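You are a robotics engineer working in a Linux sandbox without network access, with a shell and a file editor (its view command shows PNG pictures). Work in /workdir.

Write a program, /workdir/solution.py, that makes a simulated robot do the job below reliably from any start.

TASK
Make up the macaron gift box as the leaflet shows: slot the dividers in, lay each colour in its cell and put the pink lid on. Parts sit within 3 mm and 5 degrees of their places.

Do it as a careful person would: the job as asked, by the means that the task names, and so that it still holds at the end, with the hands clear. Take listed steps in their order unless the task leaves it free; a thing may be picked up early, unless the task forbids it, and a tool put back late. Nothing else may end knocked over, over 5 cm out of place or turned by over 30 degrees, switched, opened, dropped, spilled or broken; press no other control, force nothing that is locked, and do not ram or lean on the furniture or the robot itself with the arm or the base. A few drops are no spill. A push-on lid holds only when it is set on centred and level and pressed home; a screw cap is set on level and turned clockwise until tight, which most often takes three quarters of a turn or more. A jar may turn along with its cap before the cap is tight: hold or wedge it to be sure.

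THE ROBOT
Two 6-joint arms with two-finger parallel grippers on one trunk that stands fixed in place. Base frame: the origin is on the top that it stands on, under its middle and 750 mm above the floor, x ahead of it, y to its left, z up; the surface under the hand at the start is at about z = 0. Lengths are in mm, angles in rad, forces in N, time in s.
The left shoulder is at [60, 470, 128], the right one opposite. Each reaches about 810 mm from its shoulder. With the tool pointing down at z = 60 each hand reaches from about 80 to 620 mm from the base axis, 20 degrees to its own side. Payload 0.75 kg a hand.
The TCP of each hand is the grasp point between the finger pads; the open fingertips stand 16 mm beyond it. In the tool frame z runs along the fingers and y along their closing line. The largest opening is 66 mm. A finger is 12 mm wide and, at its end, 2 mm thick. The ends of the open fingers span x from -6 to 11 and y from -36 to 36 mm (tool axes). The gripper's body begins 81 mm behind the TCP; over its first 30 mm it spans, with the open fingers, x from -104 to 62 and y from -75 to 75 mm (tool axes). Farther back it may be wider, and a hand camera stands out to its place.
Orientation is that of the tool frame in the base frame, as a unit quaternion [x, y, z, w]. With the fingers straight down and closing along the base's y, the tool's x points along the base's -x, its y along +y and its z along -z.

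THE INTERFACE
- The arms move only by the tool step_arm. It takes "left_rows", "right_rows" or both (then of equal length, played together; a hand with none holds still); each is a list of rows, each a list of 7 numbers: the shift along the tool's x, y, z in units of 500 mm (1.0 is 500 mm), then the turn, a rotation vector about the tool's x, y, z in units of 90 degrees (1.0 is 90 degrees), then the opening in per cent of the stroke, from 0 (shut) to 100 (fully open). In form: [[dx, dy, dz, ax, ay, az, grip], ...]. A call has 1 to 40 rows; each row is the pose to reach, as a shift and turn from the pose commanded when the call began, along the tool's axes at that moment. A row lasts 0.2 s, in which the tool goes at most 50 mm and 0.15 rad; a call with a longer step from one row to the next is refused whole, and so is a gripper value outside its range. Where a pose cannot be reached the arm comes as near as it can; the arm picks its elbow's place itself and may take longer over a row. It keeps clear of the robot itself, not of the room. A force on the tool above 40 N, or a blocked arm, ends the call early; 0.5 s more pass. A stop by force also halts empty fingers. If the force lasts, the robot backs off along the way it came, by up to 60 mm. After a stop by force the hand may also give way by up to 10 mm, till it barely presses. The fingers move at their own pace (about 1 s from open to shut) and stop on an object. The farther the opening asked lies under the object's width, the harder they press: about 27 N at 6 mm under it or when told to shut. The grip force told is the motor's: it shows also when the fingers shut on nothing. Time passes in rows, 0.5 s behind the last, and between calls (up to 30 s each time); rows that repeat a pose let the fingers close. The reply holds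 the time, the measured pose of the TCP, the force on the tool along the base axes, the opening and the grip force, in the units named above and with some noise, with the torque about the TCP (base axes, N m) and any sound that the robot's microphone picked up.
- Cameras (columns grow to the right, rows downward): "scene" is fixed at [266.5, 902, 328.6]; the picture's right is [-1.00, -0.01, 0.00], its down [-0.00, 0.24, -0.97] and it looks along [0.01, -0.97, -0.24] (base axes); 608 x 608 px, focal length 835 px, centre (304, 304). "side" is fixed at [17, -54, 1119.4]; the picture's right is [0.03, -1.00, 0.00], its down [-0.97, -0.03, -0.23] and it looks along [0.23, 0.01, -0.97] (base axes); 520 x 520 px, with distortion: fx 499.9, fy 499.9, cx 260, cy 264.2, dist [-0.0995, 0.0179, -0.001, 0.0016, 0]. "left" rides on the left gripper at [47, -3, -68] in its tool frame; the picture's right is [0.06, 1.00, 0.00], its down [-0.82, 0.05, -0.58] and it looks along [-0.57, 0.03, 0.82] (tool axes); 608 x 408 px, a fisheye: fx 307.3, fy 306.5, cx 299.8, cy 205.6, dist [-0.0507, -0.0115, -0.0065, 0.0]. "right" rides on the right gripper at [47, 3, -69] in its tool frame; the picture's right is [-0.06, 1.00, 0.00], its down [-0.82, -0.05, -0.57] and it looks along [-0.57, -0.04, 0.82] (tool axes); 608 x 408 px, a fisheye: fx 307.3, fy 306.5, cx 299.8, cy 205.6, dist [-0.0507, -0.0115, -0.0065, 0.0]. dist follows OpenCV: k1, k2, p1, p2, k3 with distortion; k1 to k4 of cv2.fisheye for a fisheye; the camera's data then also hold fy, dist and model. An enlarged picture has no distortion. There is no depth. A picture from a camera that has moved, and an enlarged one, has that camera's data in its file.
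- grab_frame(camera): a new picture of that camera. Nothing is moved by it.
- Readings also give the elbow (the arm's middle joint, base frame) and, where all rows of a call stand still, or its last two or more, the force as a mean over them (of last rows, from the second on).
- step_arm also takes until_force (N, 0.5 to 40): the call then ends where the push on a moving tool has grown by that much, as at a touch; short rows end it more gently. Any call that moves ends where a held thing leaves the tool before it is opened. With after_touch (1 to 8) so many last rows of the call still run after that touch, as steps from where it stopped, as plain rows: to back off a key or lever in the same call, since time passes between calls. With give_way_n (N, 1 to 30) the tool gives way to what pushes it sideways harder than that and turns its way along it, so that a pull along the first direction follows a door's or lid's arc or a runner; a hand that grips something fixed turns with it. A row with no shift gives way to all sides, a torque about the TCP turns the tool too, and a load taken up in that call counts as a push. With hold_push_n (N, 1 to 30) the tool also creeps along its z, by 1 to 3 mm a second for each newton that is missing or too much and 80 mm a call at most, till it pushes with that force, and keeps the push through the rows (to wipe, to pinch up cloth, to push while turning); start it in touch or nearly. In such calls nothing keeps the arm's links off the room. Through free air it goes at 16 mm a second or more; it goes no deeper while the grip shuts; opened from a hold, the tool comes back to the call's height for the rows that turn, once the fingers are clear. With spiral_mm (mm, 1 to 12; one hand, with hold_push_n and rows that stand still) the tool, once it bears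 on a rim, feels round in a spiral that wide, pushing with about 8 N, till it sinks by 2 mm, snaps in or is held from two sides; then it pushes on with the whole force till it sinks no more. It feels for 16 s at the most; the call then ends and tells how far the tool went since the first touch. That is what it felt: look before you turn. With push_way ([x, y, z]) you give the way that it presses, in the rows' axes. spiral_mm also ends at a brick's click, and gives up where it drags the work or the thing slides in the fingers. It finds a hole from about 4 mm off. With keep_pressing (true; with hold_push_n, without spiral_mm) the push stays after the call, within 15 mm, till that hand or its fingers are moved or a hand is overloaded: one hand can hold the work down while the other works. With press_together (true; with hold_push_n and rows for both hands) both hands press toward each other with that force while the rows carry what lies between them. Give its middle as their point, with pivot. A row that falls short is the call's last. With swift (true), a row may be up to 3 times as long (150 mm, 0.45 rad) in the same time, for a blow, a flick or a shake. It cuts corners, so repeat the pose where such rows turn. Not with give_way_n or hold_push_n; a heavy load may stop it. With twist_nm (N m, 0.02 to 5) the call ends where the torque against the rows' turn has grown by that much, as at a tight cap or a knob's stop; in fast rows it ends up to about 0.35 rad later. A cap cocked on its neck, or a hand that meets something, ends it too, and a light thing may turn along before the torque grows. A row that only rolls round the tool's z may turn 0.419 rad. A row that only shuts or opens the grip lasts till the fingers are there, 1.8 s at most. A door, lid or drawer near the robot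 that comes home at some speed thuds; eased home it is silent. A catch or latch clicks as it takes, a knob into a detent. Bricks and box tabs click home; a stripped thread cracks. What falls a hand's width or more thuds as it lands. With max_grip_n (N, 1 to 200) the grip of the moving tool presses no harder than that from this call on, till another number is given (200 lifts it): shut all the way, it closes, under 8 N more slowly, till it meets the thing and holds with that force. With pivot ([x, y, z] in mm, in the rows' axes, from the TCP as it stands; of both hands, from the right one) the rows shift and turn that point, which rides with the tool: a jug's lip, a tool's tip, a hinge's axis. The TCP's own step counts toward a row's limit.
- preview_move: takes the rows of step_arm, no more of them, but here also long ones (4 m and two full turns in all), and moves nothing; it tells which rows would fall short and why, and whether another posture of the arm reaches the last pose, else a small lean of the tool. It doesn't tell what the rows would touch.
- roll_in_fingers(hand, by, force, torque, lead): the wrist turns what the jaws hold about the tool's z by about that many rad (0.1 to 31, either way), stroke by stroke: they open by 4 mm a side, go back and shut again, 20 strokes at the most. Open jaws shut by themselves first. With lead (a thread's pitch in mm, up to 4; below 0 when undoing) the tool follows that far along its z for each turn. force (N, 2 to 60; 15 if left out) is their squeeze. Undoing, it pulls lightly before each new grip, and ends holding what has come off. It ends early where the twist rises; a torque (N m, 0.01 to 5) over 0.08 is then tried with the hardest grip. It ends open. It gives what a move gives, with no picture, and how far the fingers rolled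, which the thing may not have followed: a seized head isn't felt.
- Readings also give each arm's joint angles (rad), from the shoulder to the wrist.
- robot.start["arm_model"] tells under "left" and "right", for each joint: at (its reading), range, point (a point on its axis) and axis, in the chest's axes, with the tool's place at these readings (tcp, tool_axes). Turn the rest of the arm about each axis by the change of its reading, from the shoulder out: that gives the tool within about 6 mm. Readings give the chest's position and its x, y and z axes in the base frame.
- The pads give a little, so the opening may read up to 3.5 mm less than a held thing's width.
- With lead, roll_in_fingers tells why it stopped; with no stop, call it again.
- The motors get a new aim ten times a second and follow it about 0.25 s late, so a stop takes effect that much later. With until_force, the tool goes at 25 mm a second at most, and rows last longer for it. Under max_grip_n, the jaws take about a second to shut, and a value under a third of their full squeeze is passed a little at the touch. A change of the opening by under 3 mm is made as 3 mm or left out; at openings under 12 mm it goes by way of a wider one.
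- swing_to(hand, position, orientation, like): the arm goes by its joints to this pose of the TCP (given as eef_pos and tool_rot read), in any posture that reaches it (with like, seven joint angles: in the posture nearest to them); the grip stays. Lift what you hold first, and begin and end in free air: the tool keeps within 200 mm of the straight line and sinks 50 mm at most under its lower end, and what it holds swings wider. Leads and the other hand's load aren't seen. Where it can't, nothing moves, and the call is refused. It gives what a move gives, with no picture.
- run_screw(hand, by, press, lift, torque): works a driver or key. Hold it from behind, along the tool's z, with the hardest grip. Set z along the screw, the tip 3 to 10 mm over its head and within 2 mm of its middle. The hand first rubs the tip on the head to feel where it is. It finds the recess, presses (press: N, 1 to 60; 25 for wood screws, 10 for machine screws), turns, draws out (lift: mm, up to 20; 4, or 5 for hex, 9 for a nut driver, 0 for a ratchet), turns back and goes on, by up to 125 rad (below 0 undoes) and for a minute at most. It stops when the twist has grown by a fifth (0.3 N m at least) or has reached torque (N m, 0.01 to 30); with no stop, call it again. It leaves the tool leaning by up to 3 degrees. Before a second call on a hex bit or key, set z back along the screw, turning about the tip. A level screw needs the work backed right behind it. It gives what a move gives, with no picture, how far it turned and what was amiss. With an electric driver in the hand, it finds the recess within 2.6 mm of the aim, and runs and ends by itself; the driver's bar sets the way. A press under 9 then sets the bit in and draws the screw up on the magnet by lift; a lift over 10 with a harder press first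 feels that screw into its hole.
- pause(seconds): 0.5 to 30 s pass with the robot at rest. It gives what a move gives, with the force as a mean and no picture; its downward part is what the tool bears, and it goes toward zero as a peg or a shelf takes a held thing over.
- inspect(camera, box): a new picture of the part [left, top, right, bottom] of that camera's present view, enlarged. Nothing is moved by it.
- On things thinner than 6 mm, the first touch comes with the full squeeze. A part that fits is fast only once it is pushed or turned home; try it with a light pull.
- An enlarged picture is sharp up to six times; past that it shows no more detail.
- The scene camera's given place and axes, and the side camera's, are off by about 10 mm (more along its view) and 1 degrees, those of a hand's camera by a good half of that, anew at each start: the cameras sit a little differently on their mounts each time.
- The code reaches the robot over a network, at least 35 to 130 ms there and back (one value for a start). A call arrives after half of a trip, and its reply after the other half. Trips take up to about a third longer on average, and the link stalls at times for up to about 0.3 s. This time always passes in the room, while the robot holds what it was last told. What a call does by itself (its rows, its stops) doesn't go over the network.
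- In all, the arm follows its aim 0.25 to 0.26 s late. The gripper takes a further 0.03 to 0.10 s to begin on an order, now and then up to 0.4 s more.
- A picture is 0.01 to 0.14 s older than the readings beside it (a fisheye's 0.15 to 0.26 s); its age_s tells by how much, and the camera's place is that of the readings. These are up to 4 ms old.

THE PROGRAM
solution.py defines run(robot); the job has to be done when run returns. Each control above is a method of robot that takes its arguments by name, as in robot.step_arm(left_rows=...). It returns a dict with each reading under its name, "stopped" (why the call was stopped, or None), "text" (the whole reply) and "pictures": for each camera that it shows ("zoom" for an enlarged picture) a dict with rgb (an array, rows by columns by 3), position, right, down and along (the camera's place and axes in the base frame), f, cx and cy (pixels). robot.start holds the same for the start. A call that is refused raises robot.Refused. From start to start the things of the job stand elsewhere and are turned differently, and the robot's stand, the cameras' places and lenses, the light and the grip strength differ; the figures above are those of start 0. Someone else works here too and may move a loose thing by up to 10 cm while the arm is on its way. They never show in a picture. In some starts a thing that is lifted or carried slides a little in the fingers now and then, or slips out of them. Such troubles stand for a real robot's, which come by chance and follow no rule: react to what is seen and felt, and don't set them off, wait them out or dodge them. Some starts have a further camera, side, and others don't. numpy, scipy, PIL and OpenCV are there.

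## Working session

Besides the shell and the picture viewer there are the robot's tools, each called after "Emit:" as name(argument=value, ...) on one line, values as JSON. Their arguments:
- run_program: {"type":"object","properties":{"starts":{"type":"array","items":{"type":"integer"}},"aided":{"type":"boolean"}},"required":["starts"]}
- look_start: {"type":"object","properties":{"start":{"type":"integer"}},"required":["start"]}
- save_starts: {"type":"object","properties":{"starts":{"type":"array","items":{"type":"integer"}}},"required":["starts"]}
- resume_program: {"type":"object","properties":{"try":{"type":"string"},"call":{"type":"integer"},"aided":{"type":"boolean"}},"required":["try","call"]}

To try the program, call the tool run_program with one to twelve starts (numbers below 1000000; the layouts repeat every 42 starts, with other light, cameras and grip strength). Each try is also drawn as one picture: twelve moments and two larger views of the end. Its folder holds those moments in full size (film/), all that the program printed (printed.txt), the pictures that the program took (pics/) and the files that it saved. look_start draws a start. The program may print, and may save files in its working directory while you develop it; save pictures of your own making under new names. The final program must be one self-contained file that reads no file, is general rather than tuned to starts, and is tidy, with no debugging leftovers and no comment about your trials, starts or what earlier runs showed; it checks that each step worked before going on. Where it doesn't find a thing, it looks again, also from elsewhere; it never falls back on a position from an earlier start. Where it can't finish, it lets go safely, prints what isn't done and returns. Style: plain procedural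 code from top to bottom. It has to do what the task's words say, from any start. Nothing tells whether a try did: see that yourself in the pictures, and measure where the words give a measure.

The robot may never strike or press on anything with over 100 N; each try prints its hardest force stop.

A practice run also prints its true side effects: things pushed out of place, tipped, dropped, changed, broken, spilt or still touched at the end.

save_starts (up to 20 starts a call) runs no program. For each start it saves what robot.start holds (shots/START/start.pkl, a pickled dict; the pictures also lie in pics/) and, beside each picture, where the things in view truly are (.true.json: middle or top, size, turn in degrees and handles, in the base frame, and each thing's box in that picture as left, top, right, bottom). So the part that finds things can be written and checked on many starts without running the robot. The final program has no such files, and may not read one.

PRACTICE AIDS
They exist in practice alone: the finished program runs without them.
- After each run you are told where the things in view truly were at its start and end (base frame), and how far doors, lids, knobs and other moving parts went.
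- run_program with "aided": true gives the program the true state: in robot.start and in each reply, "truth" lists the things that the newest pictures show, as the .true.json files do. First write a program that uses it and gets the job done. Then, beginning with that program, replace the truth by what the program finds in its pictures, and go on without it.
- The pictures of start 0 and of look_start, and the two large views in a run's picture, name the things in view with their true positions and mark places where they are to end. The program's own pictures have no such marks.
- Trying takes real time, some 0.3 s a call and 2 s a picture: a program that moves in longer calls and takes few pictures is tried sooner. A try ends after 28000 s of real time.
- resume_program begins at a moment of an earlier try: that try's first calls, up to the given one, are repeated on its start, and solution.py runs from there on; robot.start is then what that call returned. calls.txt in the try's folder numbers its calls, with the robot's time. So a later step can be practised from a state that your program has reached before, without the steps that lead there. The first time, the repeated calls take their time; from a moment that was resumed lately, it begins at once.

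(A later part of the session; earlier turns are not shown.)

View /workdir/runs/057_start124/film.png

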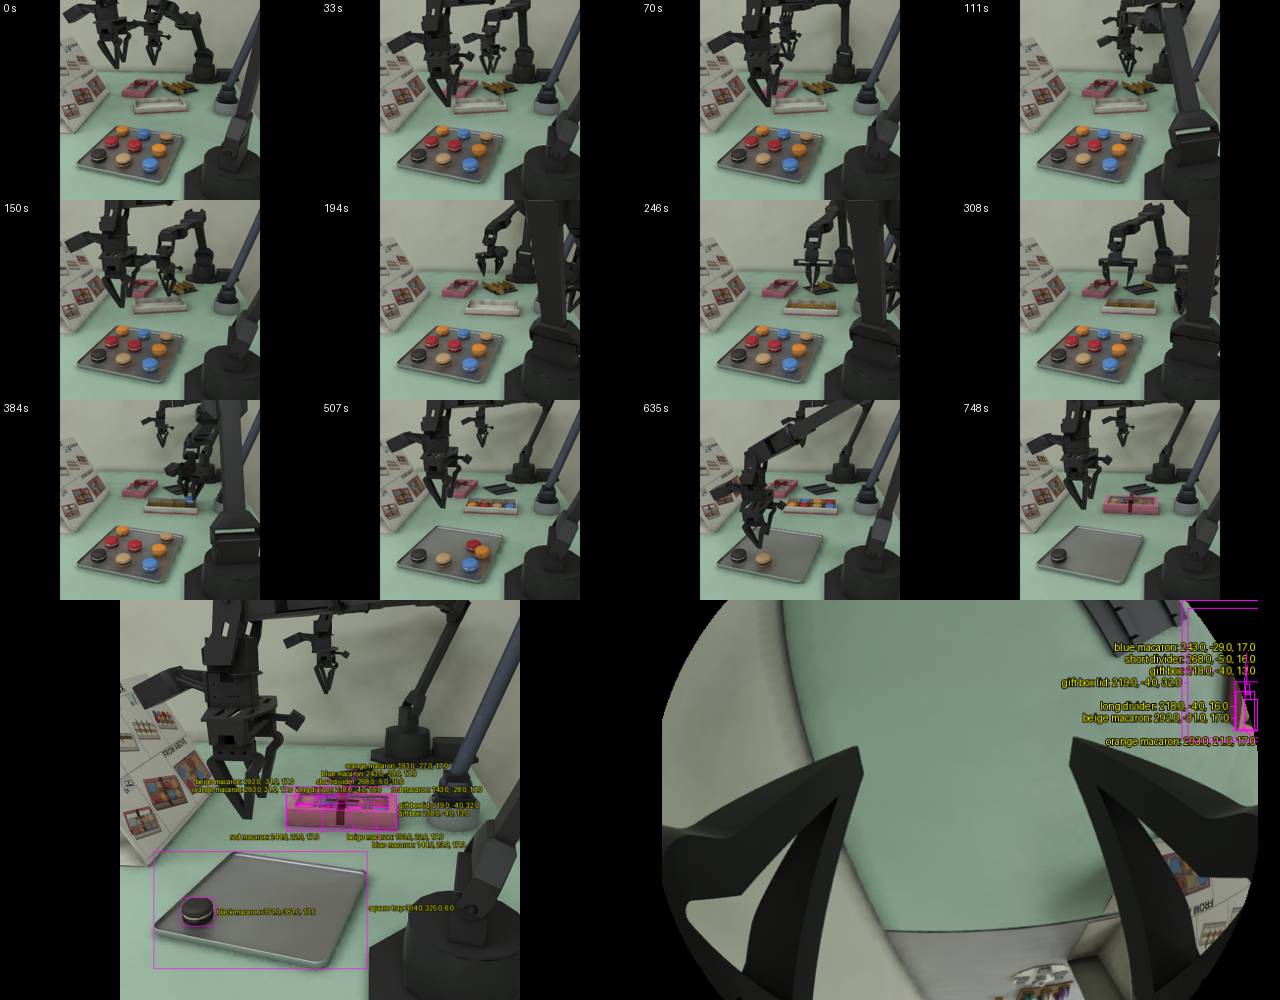

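```bash
cd /workdir && wc -l solution.py && python3 -m py_compile solution.py && echo compiled && ls -l --time-style=full-iso solution.py && ls -d --time-style=full-iso -l runs/057_* && grep -nE "open\(|pickle|truth|imwrite|np\.load|json" solution.py | head; for d in runs/057_*; do echo "== $d"; ls $d | tr '\n' ' '; echo; tail -n 4 $d/printed.txt; done
```

```text
1984 solution.py
compiled
-rw-r--r-- 1 agent agent 95084 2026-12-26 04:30:27.625895619 +0000 solution.py
drwxr-xr-x 4 agent agent 4096 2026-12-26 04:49:27.389895619 +0000 runs/057_start101
drwxr-xr-x 4 agent agent 4096 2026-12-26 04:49:34.757895619 +0000 runs/057_start102
drwxr-xr-x 4 agent agent 4096 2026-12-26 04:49:50.393895619 +0000 runs/057_start104
drwxr-xr-x 4 agent agent 4096 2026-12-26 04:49:30.381895619 +0000 runs/057_start105
drwxr-xr-x 4 agent agent 4096 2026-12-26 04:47:58.553895619 +0000 runs/057_start106
drwxr-xr-x 4 agent agent 4096 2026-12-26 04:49:25.101895619 +0000 runs/057_start107
drwxr-xr-x 4 agent agent 4096 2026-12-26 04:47:45.145895619 +0000 runs/057_start108
drwxr-xr-x 4 agent agent 4096 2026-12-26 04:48:58.357895619 +0000 runs/057_start124
drwxr-xr-x 4 agent agent 4096 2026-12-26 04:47:54.441895619 +0000 runs/057_start46
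drwxr-xr-x 4 agent agent 4096 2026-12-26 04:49:45.933895619 +0000 runs/057_start96
drwxr-xr-x 4 agent agent 4096 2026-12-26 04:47:44.829895619 +0000 runs/057_start98
drwxr-xr-x 4 agent agent 4096 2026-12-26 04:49:42.729895619 +0000 runs/057_start99
== runs/057_start101
calls.txt film film.png pics printed.txt solution.py 
The gift box is made up.
== runs/057_start102
calls.txt film film.png pics printed.txt solution.py 
Trouble: the box is no longer where it was.
The gift box is made up.
== runs/057_start104
calls.txt film film.png pics printed.txt solution.py 
The gift box is made up.
== runs/057_start105
calls.txt film film.png pics printed.txt solution.py 
The gift box is made up.
== runs/057_start106
calls.txt film film.png pics printed.txt solution.py 
The gift box is made up.
== runs/057_start107
calls.txt film film.png pics printed.txt solution.py 
The gift box is made up.
== runs/057_start108
calls.txt film film.png pics printed.txt solution.py 
The gift box is made up.
== runs/057_start124
calls.txt film film.png pics printed.txt solution.py 
Trouble: the red macaron 2 slipped out of the fingers.
The gift box is made up.
== runs/057_start46
calls.txt film film.png pics printed.txt solution.py 
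The gift box is made up.
== runs/057_start96
calls.txt film film.png pics printed.txt solution.py 
The gift box is made up.
== runs/057_start98
calls.txt film film.png pics printed.txt solution.py 
The gift box is made up.
== runs/057_start99
calls.txt film film.png pics printed.txt solution.py 
Trouble: the beige macaron 2 slipped out of the fingers.
The gift box is made up.
```

```bash
cd /workdir && for d in runs/057_*; do cmp solution.py $d/solution.py && echo "$d same"; done
```

```text
runs/057_start101 same
runs/057_start102 same
runs/057_start104 same
runs/057_start105 same
runs/057_start106 same
runs/057_start107 same
runs/057_start108 same
runs/057_start124 same
runs/057_start46 same
runs/057_start96 same
runs/057_start98 same
runs/057_start99 same
```

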